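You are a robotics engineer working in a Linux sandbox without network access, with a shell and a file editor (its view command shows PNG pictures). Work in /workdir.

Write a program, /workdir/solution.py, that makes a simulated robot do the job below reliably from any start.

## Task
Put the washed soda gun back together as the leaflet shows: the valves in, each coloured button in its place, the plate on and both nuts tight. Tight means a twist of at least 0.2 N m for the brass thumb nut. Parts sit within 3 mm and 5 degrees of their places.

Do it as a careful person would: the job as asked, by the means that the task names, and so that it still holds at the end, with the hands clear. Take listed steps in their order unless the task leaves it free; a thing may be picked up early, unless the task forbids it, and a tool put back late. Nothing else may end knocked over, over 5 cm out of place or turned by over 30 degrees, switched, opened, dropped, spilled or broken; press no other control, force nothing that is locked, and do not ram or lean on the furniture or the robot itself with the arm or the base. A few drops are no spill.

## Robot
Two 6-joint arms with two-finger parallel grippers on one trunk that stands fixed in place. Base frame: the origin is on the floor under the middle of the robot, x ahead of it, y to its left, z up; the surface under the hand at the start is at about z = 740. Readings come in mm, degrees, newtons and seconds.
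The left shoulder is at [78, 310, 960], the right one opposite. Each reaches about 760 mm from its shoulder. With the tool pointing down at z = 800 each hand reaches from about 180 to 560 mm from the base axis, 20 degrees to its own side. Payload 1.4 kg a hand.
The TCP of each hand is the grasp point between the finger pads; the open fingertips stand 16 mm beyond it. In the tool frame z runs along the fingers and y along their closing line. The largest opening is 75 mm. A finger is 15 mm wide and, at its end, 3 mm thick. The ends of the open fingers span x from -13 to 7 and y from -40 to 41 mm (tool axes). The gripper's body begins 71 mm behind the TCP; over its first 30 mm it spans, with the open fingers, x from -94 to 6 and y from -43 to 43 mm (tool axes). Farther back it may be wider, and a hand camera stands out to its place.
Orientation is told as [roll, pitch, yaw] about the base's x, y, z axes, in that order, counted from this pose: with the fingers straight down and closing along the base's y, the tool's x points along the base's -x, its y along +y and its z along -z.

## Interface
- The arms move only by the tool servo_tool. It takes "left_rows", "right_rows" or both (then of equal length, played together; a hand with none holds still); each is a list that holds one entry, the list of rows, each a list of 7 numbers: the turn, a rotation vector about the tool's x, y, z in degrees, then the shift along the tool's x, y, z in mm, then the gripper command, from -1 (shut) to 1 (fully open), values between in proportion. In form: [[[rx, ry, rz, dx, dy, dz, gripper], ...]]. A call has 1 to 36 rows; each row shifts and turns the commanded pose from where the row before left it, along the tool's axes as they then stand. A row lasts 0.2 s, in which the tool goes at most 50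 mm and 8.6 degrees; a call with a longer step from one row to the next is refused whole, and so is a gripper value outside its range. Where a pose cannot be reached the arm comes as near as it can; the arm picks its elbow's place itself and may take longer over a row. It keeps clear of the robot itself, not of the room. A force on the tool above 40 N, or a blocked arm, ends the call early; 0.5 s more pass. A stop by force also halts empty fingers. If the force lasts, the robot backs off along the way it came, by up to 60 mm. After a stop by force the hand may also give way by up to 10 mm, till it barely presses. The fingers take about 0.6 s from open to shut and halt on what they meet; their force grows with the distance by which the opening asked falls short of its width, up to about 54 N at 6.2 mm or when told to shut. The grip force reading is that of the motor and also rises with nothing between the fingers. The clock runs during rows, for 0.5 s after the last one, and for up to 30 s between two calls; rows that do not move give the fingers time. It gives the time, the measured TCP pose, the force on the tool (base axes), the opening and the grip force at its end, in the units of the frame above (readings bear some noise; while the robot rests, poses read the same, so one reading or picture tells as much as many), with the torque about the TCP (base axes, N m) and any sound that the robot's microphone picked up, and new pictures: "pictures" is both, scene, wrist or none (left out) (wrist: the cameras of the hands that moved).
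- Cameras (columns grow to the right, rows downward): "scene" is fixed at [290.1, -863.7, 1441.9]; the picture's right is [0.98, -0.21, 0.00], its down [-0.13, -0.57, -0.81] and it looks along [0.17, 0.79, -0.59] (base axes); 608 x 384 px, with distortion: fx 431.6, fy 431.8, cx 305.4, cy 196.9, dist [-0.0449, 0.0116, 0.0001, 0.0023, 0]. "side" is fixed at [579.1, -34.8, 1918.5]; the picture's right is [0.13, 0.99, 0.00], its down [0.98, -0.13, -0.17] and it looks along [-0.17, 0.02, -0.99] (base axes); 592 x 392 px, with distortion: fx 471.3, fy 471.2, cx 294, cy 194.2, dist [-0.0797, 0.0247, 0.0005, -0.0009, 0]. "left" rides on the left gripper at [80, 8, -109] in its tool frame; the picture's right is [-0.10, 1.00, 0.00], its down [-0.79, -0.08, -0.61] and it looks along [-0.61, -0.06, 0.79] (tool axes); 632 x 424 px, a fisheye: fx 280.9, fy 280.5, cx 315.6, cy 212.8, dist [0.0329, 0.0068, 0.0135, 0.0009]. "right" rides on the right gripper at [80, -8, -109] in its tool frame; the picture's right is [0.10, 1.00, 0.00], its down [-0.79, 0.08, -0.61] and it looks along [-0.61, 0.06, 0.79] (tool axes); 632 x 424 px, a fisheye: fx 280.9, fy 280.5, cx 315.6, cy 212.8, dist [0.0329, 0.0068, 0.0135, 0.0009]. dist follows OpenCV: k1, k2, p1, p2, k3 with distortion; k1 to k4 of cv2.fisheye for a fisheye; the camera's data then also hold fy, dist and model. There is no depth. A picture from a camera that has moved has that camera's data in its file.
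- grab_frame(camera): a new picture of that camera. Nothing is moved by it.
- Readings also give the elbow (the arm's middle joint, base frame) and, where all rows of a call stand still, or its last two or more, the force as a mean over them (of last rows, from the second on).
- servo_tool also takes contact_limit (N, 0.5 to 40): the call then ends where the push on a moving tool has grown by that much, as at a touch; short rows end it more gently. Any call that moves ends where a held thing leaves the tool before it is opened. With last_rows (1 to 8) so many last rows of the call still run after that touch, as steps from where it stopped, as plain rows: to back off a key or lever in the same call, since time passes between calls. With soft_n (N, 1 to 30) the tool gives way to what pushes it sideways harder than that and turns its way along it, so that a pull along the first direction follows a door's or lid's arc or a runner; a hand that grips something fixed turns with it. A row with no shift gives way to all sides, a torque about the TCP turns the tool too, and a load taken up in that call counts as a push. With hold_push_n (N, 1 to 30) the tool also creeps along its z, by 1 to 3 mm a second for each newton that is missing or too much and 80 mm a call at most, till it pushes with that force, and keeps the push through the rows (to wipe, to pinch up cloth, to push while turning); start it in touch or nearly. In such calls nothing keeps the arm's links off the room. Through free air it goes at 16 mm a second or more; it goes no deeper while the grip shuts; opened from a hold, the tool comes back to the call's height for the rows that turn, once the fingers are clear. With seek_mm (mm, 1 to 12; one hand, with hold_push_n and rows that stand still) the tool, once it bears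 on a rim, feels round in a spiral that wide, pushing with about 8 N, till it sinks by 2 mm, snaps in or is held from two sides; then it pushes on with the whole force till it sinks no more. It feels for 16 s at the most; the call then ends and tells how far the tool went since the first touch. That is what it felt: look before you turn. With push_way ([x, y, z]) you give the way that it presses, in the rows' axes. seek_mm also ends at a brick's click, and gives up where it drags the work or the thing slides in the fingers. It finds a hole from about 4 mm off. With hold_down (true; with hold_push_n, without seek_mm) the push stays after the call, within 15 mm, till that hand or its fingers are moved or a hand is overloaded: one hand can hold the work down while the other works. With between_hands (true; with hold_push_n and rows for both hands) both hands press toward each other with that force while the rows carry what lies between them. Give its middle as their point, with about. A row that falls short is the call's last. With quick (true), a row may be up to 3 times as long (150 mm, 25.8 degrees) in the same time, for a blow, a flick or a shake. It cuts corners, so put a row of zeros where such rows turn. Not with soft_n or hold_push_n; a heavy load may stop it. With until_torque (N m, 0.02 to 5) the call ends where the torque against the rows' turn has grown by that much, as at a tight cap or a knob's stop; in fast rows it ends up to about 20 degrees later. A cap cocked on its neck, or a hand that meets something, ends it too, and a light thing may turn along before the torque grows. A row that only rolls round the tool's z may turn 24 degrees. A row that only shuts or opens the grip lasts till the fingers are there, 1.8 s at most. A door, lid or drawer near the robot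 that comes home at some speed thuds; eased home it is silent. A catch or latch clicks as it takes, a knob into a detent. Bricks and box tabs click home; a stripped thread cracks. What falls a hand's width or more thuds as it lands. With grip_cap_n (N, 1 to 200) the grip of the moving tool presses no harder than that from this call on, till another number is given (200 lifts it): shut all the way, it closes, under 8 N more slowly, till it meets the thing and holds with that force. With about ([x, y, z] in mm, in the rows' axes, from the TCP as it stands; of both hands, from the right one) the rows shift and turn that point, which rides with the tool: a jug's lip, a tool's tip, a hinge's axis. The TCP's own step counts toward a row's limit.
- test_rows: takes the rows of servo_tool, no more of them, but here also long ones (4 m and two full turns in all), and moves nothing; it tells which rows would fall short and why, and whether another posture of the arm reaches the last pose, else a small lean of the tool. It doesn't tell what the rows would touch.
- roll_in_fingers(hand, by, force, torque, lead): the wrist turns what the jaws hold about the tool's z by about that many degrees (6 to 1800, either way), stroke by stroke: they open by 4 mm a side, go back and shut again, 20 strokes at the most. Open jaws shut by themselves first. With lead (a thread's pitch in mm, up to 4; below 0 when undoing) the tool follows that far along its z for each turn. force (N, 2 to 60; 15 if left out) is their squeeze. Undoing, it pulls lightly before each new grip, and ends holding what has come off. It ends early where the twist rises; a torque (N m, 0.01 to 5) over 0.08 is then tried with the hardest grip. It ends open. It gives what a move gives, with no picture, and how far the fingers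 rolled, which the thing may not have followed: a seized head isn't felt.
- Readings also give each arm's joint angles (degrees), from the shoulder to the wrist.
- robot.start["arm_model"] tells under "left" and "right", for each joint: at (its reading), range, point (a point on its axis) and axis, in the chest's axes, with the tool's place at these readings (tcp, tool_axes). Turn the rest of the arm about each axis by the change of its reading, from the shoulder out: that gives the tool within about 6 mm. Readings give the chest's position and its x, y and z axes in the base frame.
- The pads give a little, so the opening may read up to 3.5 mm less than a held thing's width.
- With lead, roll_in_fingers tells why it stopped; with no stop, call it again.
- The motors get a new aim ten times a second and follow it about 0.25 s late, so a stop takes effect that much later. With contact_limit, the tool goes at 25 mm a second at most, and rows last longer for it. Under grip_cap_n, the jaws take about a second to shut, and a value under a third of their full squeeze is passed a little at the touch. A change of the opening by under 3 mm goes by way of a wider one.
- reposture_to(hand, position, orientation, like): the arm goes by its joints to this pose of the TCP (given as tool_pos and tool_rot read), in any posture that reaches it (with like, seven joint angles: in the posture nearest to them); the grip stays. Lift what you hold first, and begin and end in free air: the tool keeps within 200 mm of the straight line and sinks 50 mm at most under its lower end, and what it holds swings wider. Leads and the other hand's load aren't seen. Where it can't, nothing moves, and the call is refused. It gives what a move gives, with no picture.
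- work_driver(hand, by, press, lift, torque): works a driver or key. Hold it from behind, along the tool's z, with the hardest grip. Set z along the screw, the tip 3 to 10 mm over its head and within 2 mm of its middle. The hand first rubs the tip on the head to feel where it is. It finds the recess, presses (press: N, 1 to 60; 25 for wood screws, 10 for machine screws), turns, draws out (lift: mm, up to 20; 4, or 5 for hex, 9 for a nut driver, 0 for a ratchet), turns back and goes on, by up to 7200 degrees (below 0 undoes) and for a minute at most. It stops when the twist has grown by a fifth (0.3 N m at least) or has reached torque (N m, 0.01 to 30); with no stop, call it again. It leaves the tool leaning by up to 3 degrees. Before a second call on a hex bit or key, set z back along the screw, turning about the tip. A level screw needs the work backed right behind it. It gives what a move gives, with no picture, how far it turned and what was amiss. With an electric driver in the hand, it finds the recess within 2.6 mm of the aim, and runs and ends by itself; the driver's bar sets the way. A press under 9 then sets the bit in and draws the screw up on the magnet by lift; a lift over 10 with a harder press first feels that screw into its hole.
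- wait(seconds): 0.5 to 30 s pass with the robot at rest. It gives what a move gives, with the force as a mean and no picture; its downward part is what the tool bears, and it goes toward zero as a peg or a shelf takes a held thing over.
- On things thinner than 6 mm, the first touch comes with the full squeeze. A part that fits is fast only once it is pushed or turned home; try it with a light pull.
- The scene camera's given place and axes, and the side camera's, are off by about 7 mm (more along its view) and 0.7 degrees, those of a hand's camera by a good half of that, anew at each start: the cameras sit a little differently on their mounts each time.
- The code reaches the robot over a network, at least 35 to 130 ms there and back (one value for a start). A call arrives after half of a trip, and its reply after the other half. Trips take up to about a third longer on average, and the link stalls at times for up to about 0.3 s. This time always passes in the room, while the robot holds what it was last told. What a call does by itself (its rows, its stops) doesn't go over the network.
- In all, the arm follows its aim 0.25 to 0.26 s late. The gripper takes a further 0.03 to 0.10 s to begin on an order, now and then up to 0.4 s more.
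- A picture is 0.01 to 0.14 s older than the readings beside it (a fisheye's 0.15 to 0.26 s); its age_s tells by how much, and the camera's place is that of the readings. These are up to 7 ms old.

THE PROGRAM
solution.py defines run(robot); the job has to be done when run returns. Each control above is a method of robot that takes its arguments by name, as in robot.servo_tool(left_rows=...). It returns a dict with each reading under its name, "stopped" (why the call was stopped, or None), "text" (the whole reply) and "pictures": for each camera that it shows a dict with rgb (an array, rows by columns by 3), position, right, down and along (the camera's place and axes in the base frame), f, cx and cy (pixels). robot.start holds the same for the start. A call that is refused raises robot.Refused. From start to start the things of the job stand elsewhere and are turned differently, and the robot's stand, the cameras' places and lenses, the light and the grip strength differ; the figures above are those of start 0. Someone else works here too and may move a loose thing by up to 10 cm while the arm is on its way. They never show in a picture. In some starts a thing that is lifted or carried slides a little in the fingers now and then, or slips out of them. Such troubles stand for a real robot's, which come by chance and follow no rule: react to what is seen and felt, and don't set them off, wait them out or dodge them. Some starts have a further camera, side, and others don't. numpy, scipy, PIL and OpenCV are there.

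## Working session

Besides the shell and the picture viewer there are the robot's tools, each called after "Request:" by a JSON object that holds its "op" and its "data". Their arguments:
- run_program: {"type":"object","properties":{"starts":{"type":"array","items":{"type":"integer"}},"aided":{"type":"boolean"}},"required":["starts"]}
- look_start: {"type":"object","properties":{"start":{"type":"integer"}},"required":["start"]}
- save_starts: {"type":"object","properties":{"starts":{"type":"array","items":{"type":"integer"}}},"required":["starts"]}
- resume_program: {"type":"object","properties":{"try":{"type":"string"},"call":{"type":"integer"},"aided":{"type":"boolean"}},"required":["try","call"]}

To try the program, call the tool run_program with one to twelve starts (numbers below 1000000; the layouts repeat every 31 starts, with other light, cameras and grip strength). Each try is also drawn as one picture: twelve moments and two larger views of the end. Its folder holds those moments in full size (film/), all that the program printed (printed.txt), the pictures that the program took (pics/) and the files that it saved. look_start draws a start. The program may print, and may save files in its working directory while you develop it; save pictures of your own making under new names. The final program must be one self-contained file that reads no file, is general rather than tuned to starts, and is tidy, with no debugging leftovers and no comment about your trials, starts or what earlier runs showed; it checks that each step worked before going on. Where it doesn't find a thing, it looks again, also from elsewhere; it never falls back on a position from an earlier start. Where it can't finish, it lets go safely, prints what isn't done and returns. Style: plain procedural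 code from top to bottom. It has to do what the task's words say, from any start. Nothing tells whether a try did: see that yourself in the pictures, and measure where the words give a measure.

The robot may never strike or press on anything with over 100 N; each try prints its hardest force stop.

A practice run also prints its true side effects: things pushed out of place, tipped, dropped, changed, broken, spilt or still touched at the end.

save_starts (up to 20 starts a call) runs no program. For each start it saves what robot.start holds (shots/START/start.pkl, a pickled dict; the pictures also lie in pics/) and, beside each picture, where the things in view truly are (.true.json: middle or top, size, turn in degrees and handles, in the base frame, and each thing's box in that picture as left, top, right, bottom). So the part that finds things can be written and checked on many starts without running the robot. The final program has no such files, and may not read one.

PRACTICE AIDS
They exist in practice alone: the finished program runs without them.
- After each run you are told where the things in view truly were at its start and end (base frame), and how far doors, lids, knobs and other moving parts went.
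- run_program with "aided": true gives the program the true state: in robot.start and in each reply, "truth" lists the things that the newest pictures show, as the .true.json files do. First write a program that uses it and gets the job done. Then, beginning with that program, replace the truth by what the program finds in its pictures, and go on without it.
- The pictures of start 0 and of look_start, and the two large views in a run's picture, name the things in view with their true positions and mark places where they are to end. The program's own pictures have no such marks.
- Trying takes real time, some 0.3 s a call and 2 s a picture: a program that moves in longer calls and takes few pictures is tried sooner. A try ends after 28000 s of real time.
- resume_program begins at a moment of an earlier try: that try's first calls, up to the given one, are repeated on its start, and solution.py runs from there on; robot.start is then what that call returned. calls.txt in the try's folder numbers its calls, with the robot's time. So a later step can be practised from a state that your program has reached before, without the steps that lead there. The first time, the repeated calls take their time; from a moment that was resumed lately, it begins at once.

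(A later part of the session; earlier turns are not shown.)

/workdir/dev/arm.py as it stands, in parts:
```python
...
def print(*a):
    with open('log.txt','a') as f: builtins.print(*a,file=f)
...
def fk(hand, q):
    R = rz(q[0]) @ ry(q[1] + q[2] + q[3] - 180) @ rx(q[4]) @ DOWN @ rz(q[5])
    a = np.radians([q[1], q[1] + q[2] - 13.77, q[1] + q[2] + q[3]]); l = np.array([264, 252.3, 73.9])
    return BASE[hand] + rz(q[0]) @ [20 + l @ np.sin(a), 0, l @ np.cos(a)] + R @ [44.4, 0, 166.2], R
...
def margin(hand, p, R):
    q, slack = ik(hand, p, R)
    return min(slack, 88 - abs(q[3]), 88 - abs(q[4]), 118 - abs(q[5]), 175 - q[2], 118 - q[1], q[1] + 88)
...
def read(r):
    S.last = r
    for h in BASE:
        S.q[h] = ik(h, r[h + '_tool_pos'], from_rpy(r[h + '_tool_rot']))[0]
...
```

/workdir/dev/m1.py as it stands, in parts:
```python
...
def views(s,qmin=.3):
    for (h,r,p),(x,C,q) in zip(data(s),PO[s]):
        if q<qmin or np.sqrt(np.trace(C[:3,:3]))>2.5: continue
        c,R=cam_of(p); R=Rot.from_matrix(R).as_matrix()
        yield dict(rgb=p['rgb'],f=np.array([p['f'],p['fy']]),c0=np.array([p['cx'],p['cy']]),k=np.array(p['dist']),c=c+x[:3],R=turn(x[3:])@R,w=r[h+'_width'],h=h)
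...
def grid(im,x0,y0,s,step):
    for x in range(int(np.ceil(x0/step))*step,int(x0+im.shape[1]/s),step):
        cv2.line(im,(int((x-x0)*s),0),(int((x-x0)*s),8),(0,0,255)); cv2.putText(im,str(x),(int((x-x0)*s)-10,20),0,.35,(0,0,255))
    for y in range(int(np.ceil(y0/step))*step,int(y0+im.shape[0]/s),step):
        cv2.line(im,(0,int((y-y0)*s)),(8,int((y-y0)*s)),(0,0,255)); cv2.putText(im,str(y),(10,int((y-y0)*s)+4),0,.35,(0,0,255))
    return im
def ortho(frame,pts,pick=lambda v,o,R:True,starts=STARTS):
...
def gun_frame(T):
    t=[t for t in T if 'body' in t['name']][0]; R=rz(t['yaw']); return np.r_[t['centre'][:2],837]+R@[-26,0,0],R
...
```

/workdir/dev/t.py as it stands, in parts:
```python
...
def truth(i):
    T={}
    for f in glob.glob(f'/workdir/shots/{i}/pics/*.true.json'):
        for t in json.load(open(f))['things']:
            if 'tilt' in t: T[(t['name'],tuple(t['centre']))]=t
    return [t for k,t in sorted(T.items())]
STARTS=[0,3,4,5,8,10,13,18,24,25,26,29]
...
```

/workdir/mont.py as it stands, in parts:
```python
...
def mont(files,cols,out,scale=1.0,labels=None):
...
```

View /workdir/v/a.png

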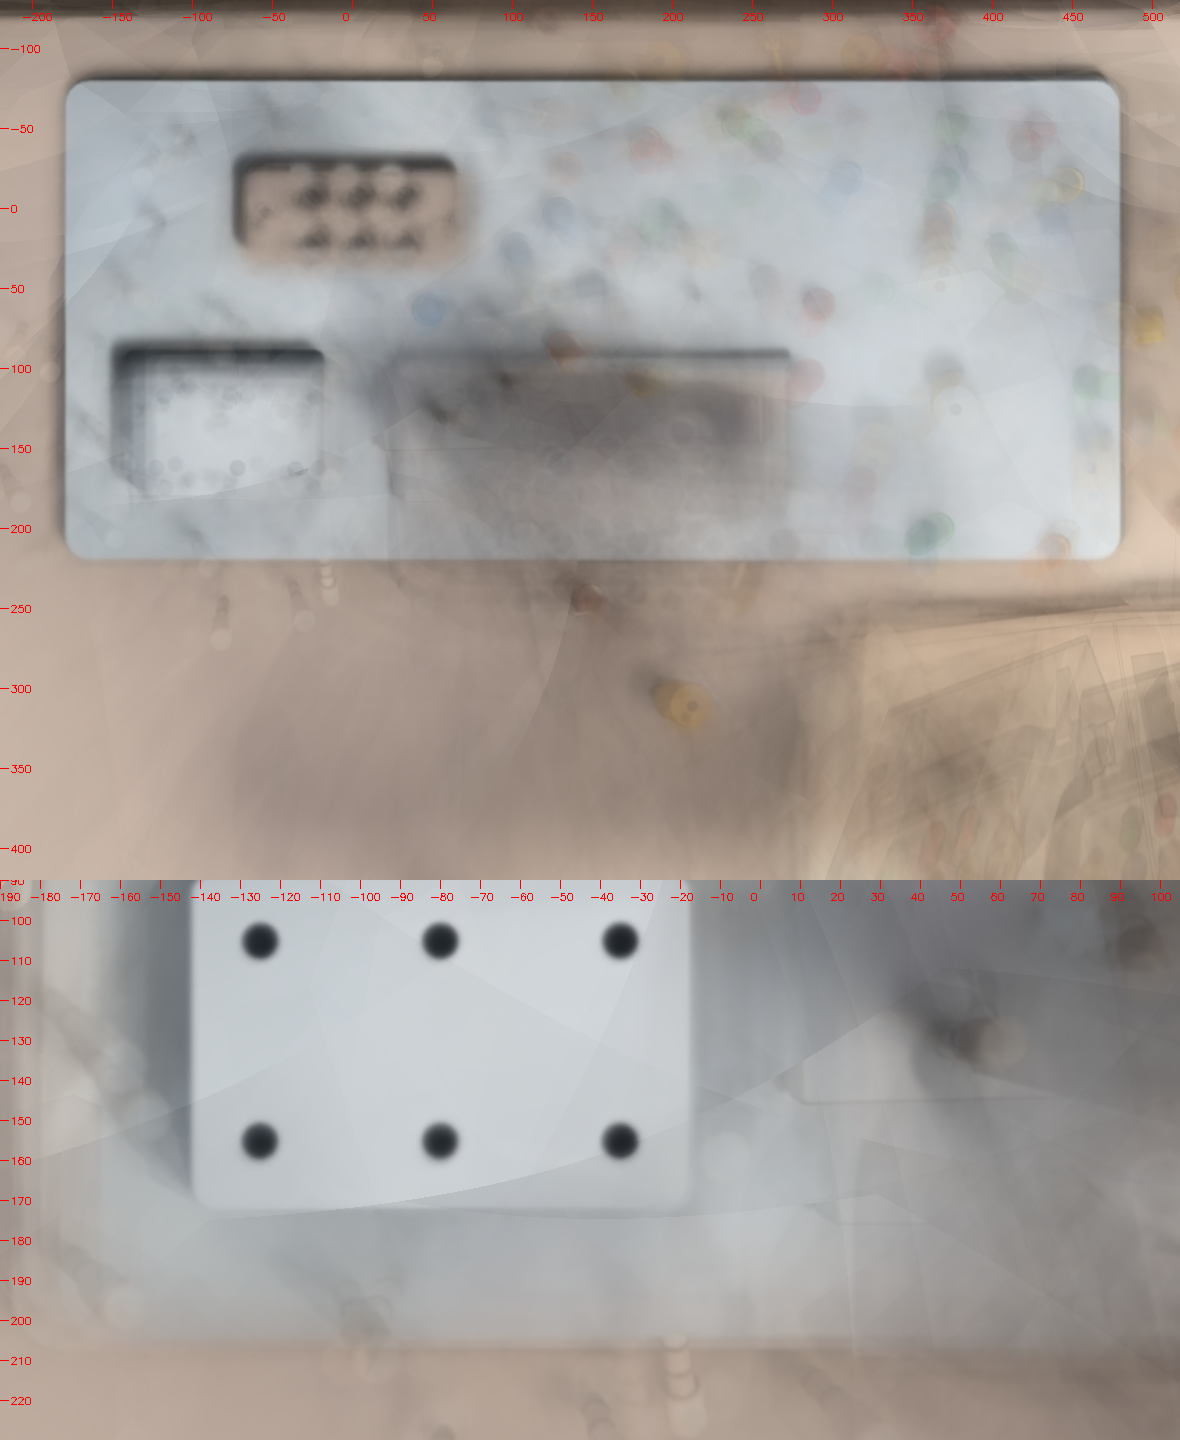

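```bash
cd /workdir/dev && cat > m2.py <<'E'
from m1 import *
near=lambda v,o,R: np.linalg.norm(v['c']-o)<260 and v['c'][2]>900
st=[0,4,8,10,18,24,25,26]
print([[ (t['yaw'],t['tilt'],t['centre'],t['size']) for t in truth(s) if 'body' in t['name']] for s in STARTS])
s=4; X,Y=np.meshgrid(np.arange(-120,175,1/s),np.arange(-55,55,1/s))
a=grid(ortho(gun_frame,np.stack([X,Y,0*X],-1),near,st),-120,-55,s,10)
X,Z=np.meshgrid(np.arange(-120,175,1/s),np.arange(-30,100,1/s))
side=lambda v,o,R: np.linalg.norm(v['c']-o)<300 and ((v['c']-o)@R)[1]<-90 and v['c'][2]<900
b=grid(ortho(gun_frame,np.stack([X,0*X-31,-Z],-1),side,st),-120,-30,s,10)
X,Y=np.meshgrid(np.arange(-120,175,1/s),np.arange(-60,10,1/s))
c=grid(ortho(gun_frame,np.stack([X,Y,0*X-82],-1),lambda v,o,R: np.linalg.norm(v['c']-o)<330 and ((v['c']-o)@R)[1]<-90,st),-120,-60,s,10)
cv2.imwrite('../v/a.png',((np.vstack([a,b,c])/255.)**.7*255).astype(np.uint8))
ims=[]
for s in (0,8,24,29):
    o,R=gun_frame(truth(s)); V=[v for v in views(s,.2) if near(v,o,R)]
    V.sort(key=lambda v:np.linalg.norm(v['c']-o))
    ims+=[v['rgb'][:340,40:600,::-1] for v in V[:1]]
mont(ims,2,'../v/b.png',1.2)
E
time python m2.py
```

```text
[[(-90.0, 0, [488.0, 63.0, 805.0], [254.0, 90.0, 110.0])], [(-90.0, 0, [585.0, 53.0, 805.0], [254.0, 90.0, 110.0])], [(-90.0, 0, [585.0, 3.0, 805.0], [254.0, 90.0, 110.0])], [(-89.0, 0, [525.0, -32.0, 805.0], [254.0, 90.0, 110.0])], [(-90.0, 0, [535.0, 3.0, 805.0], [254.0, 90.0, 110.0])], [(-12.0, 1, [576.0, 64.0, 804.0], [254.0, 90.0, 110.0])], [(-90.0, 0, [535.0, -47.0, 805.0], [254.0, 90.0, 110.0])], [(-90.0, 0, [485.0, -47.0, 805.0], [254.0, 90.0, 110.0])], [(-4.0, 1, [621.0, -6.0, 803.0], [254.0, 90.0, 110.0])], [(-27.0, 1, [645.0, 13.0, 804.0], [254.0, 90.0, 110.0])], [(-92.0, 0, [500.0, 64.0, 805.0], [254.0,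 90.0, 110.0])], [(122.0, 1, [547.0, -172.0, 804.0], [254.0, 90.0, 110.0])]]
real	0m13.700s
user	0m12.774s
sys	0m1.418s
```

View /workdir/v/a.png

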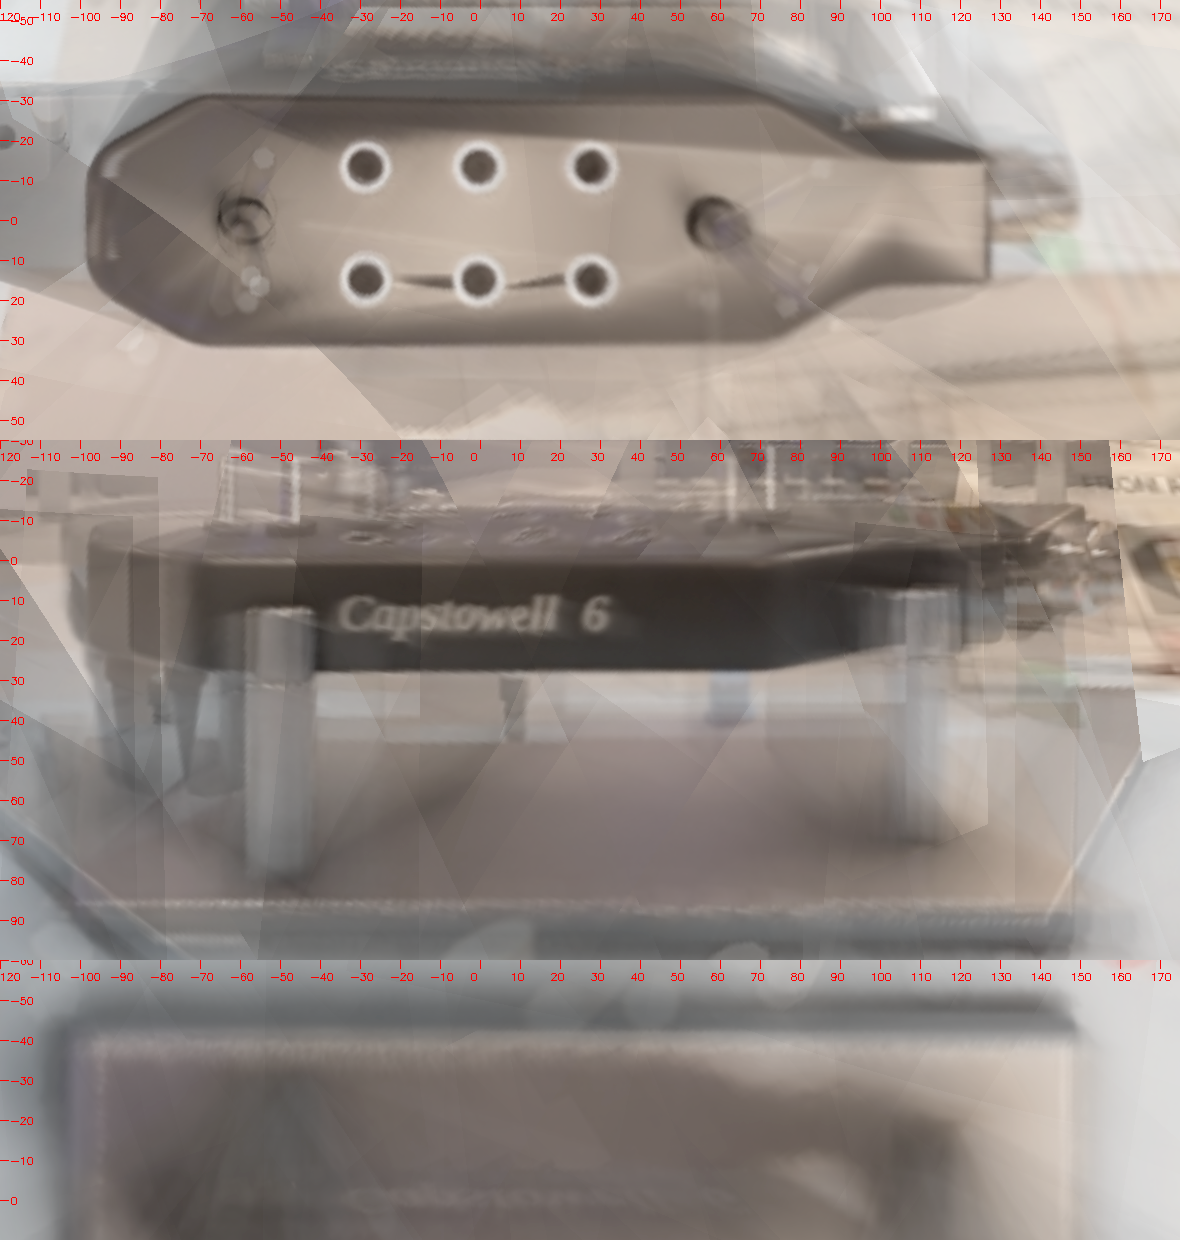

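View /workdir/v/b.png

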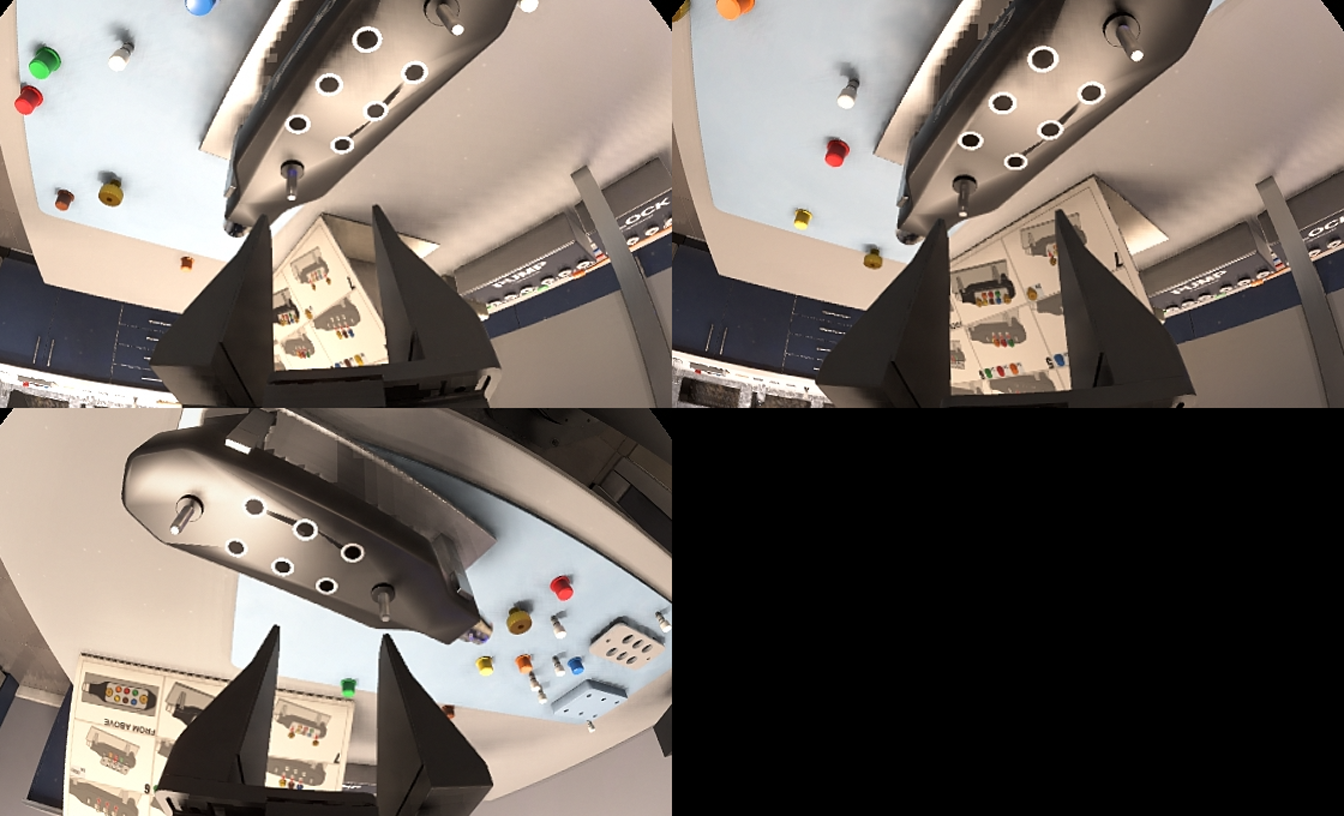

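```bash
mkdir -p /workdir/src && cd /workdir
cat > src/a_geometry.py <<'E'
"""Puts the soda gun together: valves, coloured buttons, plate and two thumb nuts.

Lengths are in mm, angles in degrees, forces in N. A thing is a dict with its kind, its
place p and its axes R in the base frame; the z axis of a small part runs from foot to top.
"""
from types import SimpleNamespace

import cv2
import numpy as np
from scipy.spatial.transform import Rotation

X, Y, Z = np.eye(3)
TABLE, BOARD, GUN_TOP = 740.0, 750.0, 837.0

# The arms: first joint, link lengths, the TCP as seen from the wrist, stiffness in N m per degree.
SHOULDER = {'left': np.array([60.0, 300.0, 960.0]), 'right': np.array([60.0, -300.0, 960.0])}
HANDS = list(SHOULDER)
UPPER_ARM, FOREARM, WRIST, FOREARM_BEND = 264.0, 252.3, 73.9, 13.77
WRIST_TO_TCP = np.array([44.4, 0.0, 166.2])
FINGERS_DOWN = np.diag([-1.0, 1.0, -1.0])
STIFFNESS = np.array([1.4, 1.4, 1.4, 0.175, 0.175, 0.175])

# A finger, in slices along the tool's z: z, x of its back edge, thickness. Its front is flat.
FINGER_FRONT = 6.5
FINGER = np.array([(-50, -94, 24), (-32, -60, 16), (-20, -45, 11), (-12, -36, 8), (-7, -30, 6.8),
                   (5, -16, 4.6), (12, -8, 3.4), (15.7, -4, 2.6)])

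# The gun as the leaflet shows it, x toward the hose. Ports and colours are in the leaflet's order.
PORTS = np.array([(x, y, 0.0) for y in (14, -14) for x in (-28, 0, 28)])
COLOURS = ['blue', 'brown', 'yellow', 'green', 'red', 'orange']
STUDS = np.array([(-58.0, 0, 0), (58.0, 0, 0)])
GUN_SIDE = [(-98, 12), (-95, 17), (-71, 31), (72, 31), (101, 15.5), (127, 15)]
RACK_HOLES = np.array([(x, y, 18.0) for y in (35, 85) for x in (-275, -230, -185)])

# Things as upright prisms with round corners: x, y, bottom, top, half length, half width, corner radius.
SOLIDS = {kind: np.array(rows, float) for kind, rows in {
    'valve': [(0, 0, -13.5, 3.5, 4, 4, 4), (0, 0, 3.5, 13.5, 6, 6, 6)],
    'button': [(0, 0, -8.5, -6.5, 10.5, 10.5, 10.5), (0, 0, -6.5, 8, 8.5, 8.5, 8.5)],
    'nut': [(0, 0, -11, -1, 6, 6, 6), (0, 0, -1, 11, 12.5, 12.5, 12.5)],
    'plate': [(0, 0, -2.5, 2.5, 69, 29, 9)],
    'board': [(0, 0, -10, 0, 330, 150, 14), (-230, 60, 0, 18, 62, 42, 6), (-150, -70, 0, 9, 36, 22, 8)],
    'gun': [(0, 0, -27, 0, 98, 31, 30), (110, 0, -27, 0, 46, 15, 4), (25, 0, -87, -82, 123, 45, 1),
            (-50, 0, -82, -12, 8, 37, 1), (110, 0, -82, -8, 8, 22, 1), (-80, 0, -65, -27, 14, 14, 14),
            (-58, 0, 0, 23, 3, 3, 3), (58, 0, 0, 23, 3, 3, 3), (-58, 0, 0, 4, 6, 6, 6), (58, 0, 0, 4, 6, 6, 6)],
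    'leaflet': [(0, 0, -60, 0, 260, 220, 1)],
}.items()}

# Rims that show on the small parts: radius, height, weight.
RIMS = {
    'valve': [(3.0, -13.3, .5), (4.2, -9.2, .7), (4.2, -8.2, .7), (4.2, -2.2, .7), (4.2, -1.2, .7),
              (6.0, 3.6, .7), (5.8, 13.2, 1)],
    'button': [(10.5, -8.5, 1), (10.5, -6.5, .6), (8.2, 7.7, 1), (6.4, -8.5, 1)],
    'nut': [(6, -11, 1), (12.4, -0.8, 1), (12.4, 10.8, 1), (3, 11, 1.5), (3, -11, 1.5)],
}

job = SimpleNamespace()


# ---------------------------------------------------------------- geometry

def length(v):
    return np.sqrt((np.asarray(v) ** 2).sum(-1))


def unit(v):
    return v / (length(v)[..., None] + 1e-12)


def turn(v):
    """Rotation matrices of rotation vectors."""
    v = np.array(v, float)
    return Rotation.from_rotvec(v.reshape(-1, 3), degrees=True).as_matrix().reshape(v.shape[:-1] + (3, 3))


def turn_of(R):
    return Rotation.from_matrix(R).as_rotvec(degrees=True)


def about(axis, angle):
    return turn(np.multiply.outer(angle, axis))


def swing(a, b):
    """The shortest rotation that takes direction a to direction b."""
    normal = np.cross(a, b)
    return about(unit(normal + 1e-9 * Y), np.degrees(np.arctan2(length(normal), (a * b).sum(-1))))


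def bearing(v):
    return np.degrees(np.arctan2(v[..., 1], v[..., 0]))


def angle_between(a, b):
    return np.degrees(np.arccos(np.clip((unit(a) * unit(b)).sum(-1), -1, 1)))


def attitude(heading, lean, side=0.0):
    """Tool axes with the fingers leaning from straight down toward the heading."""
    return about(Z, heading) @ about(X, side) @ about(Y, -np.asarray(lean)) @ FINGERS_DOWN


def tool_pose(hand, q):
    R = about(Z, q[0]) @ about(Y, q[1] + q[2] + q[3] - 180) @ about(X, q[4]) @ FINGERS_DOWN @ about(Z, q[5])
    slopes = np.radians([q[1], q[1] + q[2] - FOREARM_BEND, q[1] + q[2] + q[3]])
    links = np.array([UPPER_ARM, FOREARM, WRIST])
    wrist = about(Z, q[0]) @ [20 + links @ np.sin(slopes), 0, links @ np.cos(slopes)]
    return SHOULDER[hand] + wrist + R @ WRIST_TO_TCP, R


def joints_at(hand, p, R):
    """Joint angles for tool poses, and how far (mm or degrees) they are from the arm's limits."""
    wrist = p - R @ WRIST_TO_TCP - SHOULDER[hand]
    base = bearing(wrist)
    local = about(Z, -base) @ R
    side = np.degrees(np.arcsin(np.clip(local[..., 1, 2], -1, 1)))
    pitch = np.arctan2(local[..., 0, 2], -local[..., 2, 2])
    roll = np.degrees(np.arctan2(-local[..., 1, 0], local[..., 1, 1])) * -1
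    out = length(wrist[..., :2]) - 20 - WRIST * np.sin(pitch)
    up = wrist[..., 2] + WRIST * np.cos(pitch)
    span = np.hypot(out, up)
    bend = np.arccos(np.clip((span ** 2 - UPPER_ARM ** 2 - FOREARM ** 2) / (2 * UPPER_ARM * FOREARM), -1, 1))
    shoulder = np.degrees(np.arctan2(out, up) - np.arctan2(FOREARM * np.sin(bend), UPPER_ARM + FOREARM * np.cos(bend)))
    elbow = np.degrees(bend) + FOREARM_BEND
    flex = 180 - np.degrees(pitch) - shoulder - elbow
    room = np.min([UPPER_ARM + FOREARM - span, 118 - shoulder, shoulder + 88, 175 - elbow,
                   88 - abs(flex), 88 - abs(side), 118 - abs(roll)], axis=0)
    return np.stack([base, shoulder, elbow, flex, side, roll], -1), room


def read_joints(reply, hand):
    roll, pitch, yaw = reply[hand + '_tool_rot']
    R = about(Z, yaw) @ about(Y, pitch) @ about(X, roll) @ FINGERS_DOWN
    return joints_at(hand, np.array(reply[hand + '_tool_pos']), R)[0]


def new_thing(kind, p, R):
    return dict(kind=kind, p=np.array(p, float), R=R, riders=[])


def place_on(thing, local):
    return thing['p'] + np.asarray(local) @ thing['R'].T


def shift_thing(thing, shift, rotation):
    """Moves a thing, and all that is seated on it, and turns it about its own place."""
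    centre = thing['p']
    for one in [thing] + thing['riders']:
        one['p'], one['R'] = centre + shift + rotation @ (one['p'] - centre), rotation @ one['R']


def outside(solids, local):
    """Signed distances of points, given from the middle of each prism, to these prisms."""
    flat = np.abs(local[..., :2]) - solids[:, 4:6] + solids[:, 6:]
    across = length(np.maximum(flat, 0)) + np.minimum(flat.max(-1), 0) - solids[:, 6]
    along = np.abs(local[..., 2]) - (solids[:, 3] - solids[:, 2]) / 2
    return np.hypot(np.maximum(across, 0), np.maximum(along, 0)) + np.minimum(np.maximum(across, along), 0)


def from_solids(thing, points):
    solids = SOLIDS[thing['kind']]
    middles = np.c_[solids[:, :2], solids[:, 2:4].mean(1)]
    return solids, ((points - thing['p']) @ thing['R'])[..., None, :] - middles


def distance_to(thing, points):
    return outside(*from_solids(thing, points)).min(-1)


def hidden_by(thing, points, eye):
    """Tells for each point whether the thing stands between it and the eye."""
    solids, start = from_solids(thing, points)
    way = ((eye - points) @ thing['R'])[:, None] + 1e-9
    half = np.c_[solids[:, 4:6], (solids[:, 3] - solids[:, 2]) / 2] - 0.3
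    ends = np.stack([(-half - start) / way, (half - start) / way])
    enter, leave = np.maximum(ends.min(0).max(-1), 0), np.minimum(ends.max(0).min(-1), 1)
    within = enter + (leave - enter) * np.array([0.1, 0.5, 0.9])[:, None, None]
    return ((enter < leave) & (outside(solids, start + within[..., None] * way).min(0) < -0.3)).any(-1)
E
cat > dev/chk.py <<'E'
import sys; sys.path.insert(0,'/workdir/dev')
exec(open('/workdir/src/a_geometry.py').read())
import arm
rng=np.random.default_rng(0)
for i in range(3):
    q=np.array([0,20,90,50,0,0])+rng.uniform(-30,30,6); p,R=tool_pose('left',q); p2,R2=arm.fk('left',q)
    print(np.abs(p-p2).max(),np.abs(R-R2).max(),joints_at('left',p,R)[0]-q, joints_at('left',np.array([p,p]),np.array([R,R]))[1],arm.margin('left',p,R))
E
python dev/chk.py
```

```text
0.0 2.220446049250313e-16 [-0.  0. -0.  0. -0.  0.] [45.9 45.9] 45.881828288510235
0.0 1.1102230246251565e-16 [-0.  0. -0.  0.  0. -0.] [11.9 11.9] 11.89565457273389
5.684341886080802e-14 2.220446049250313e-16 [-0.  0.  0. -0.  0. -0.] [57.5 57.5] 57.460662763846486
```

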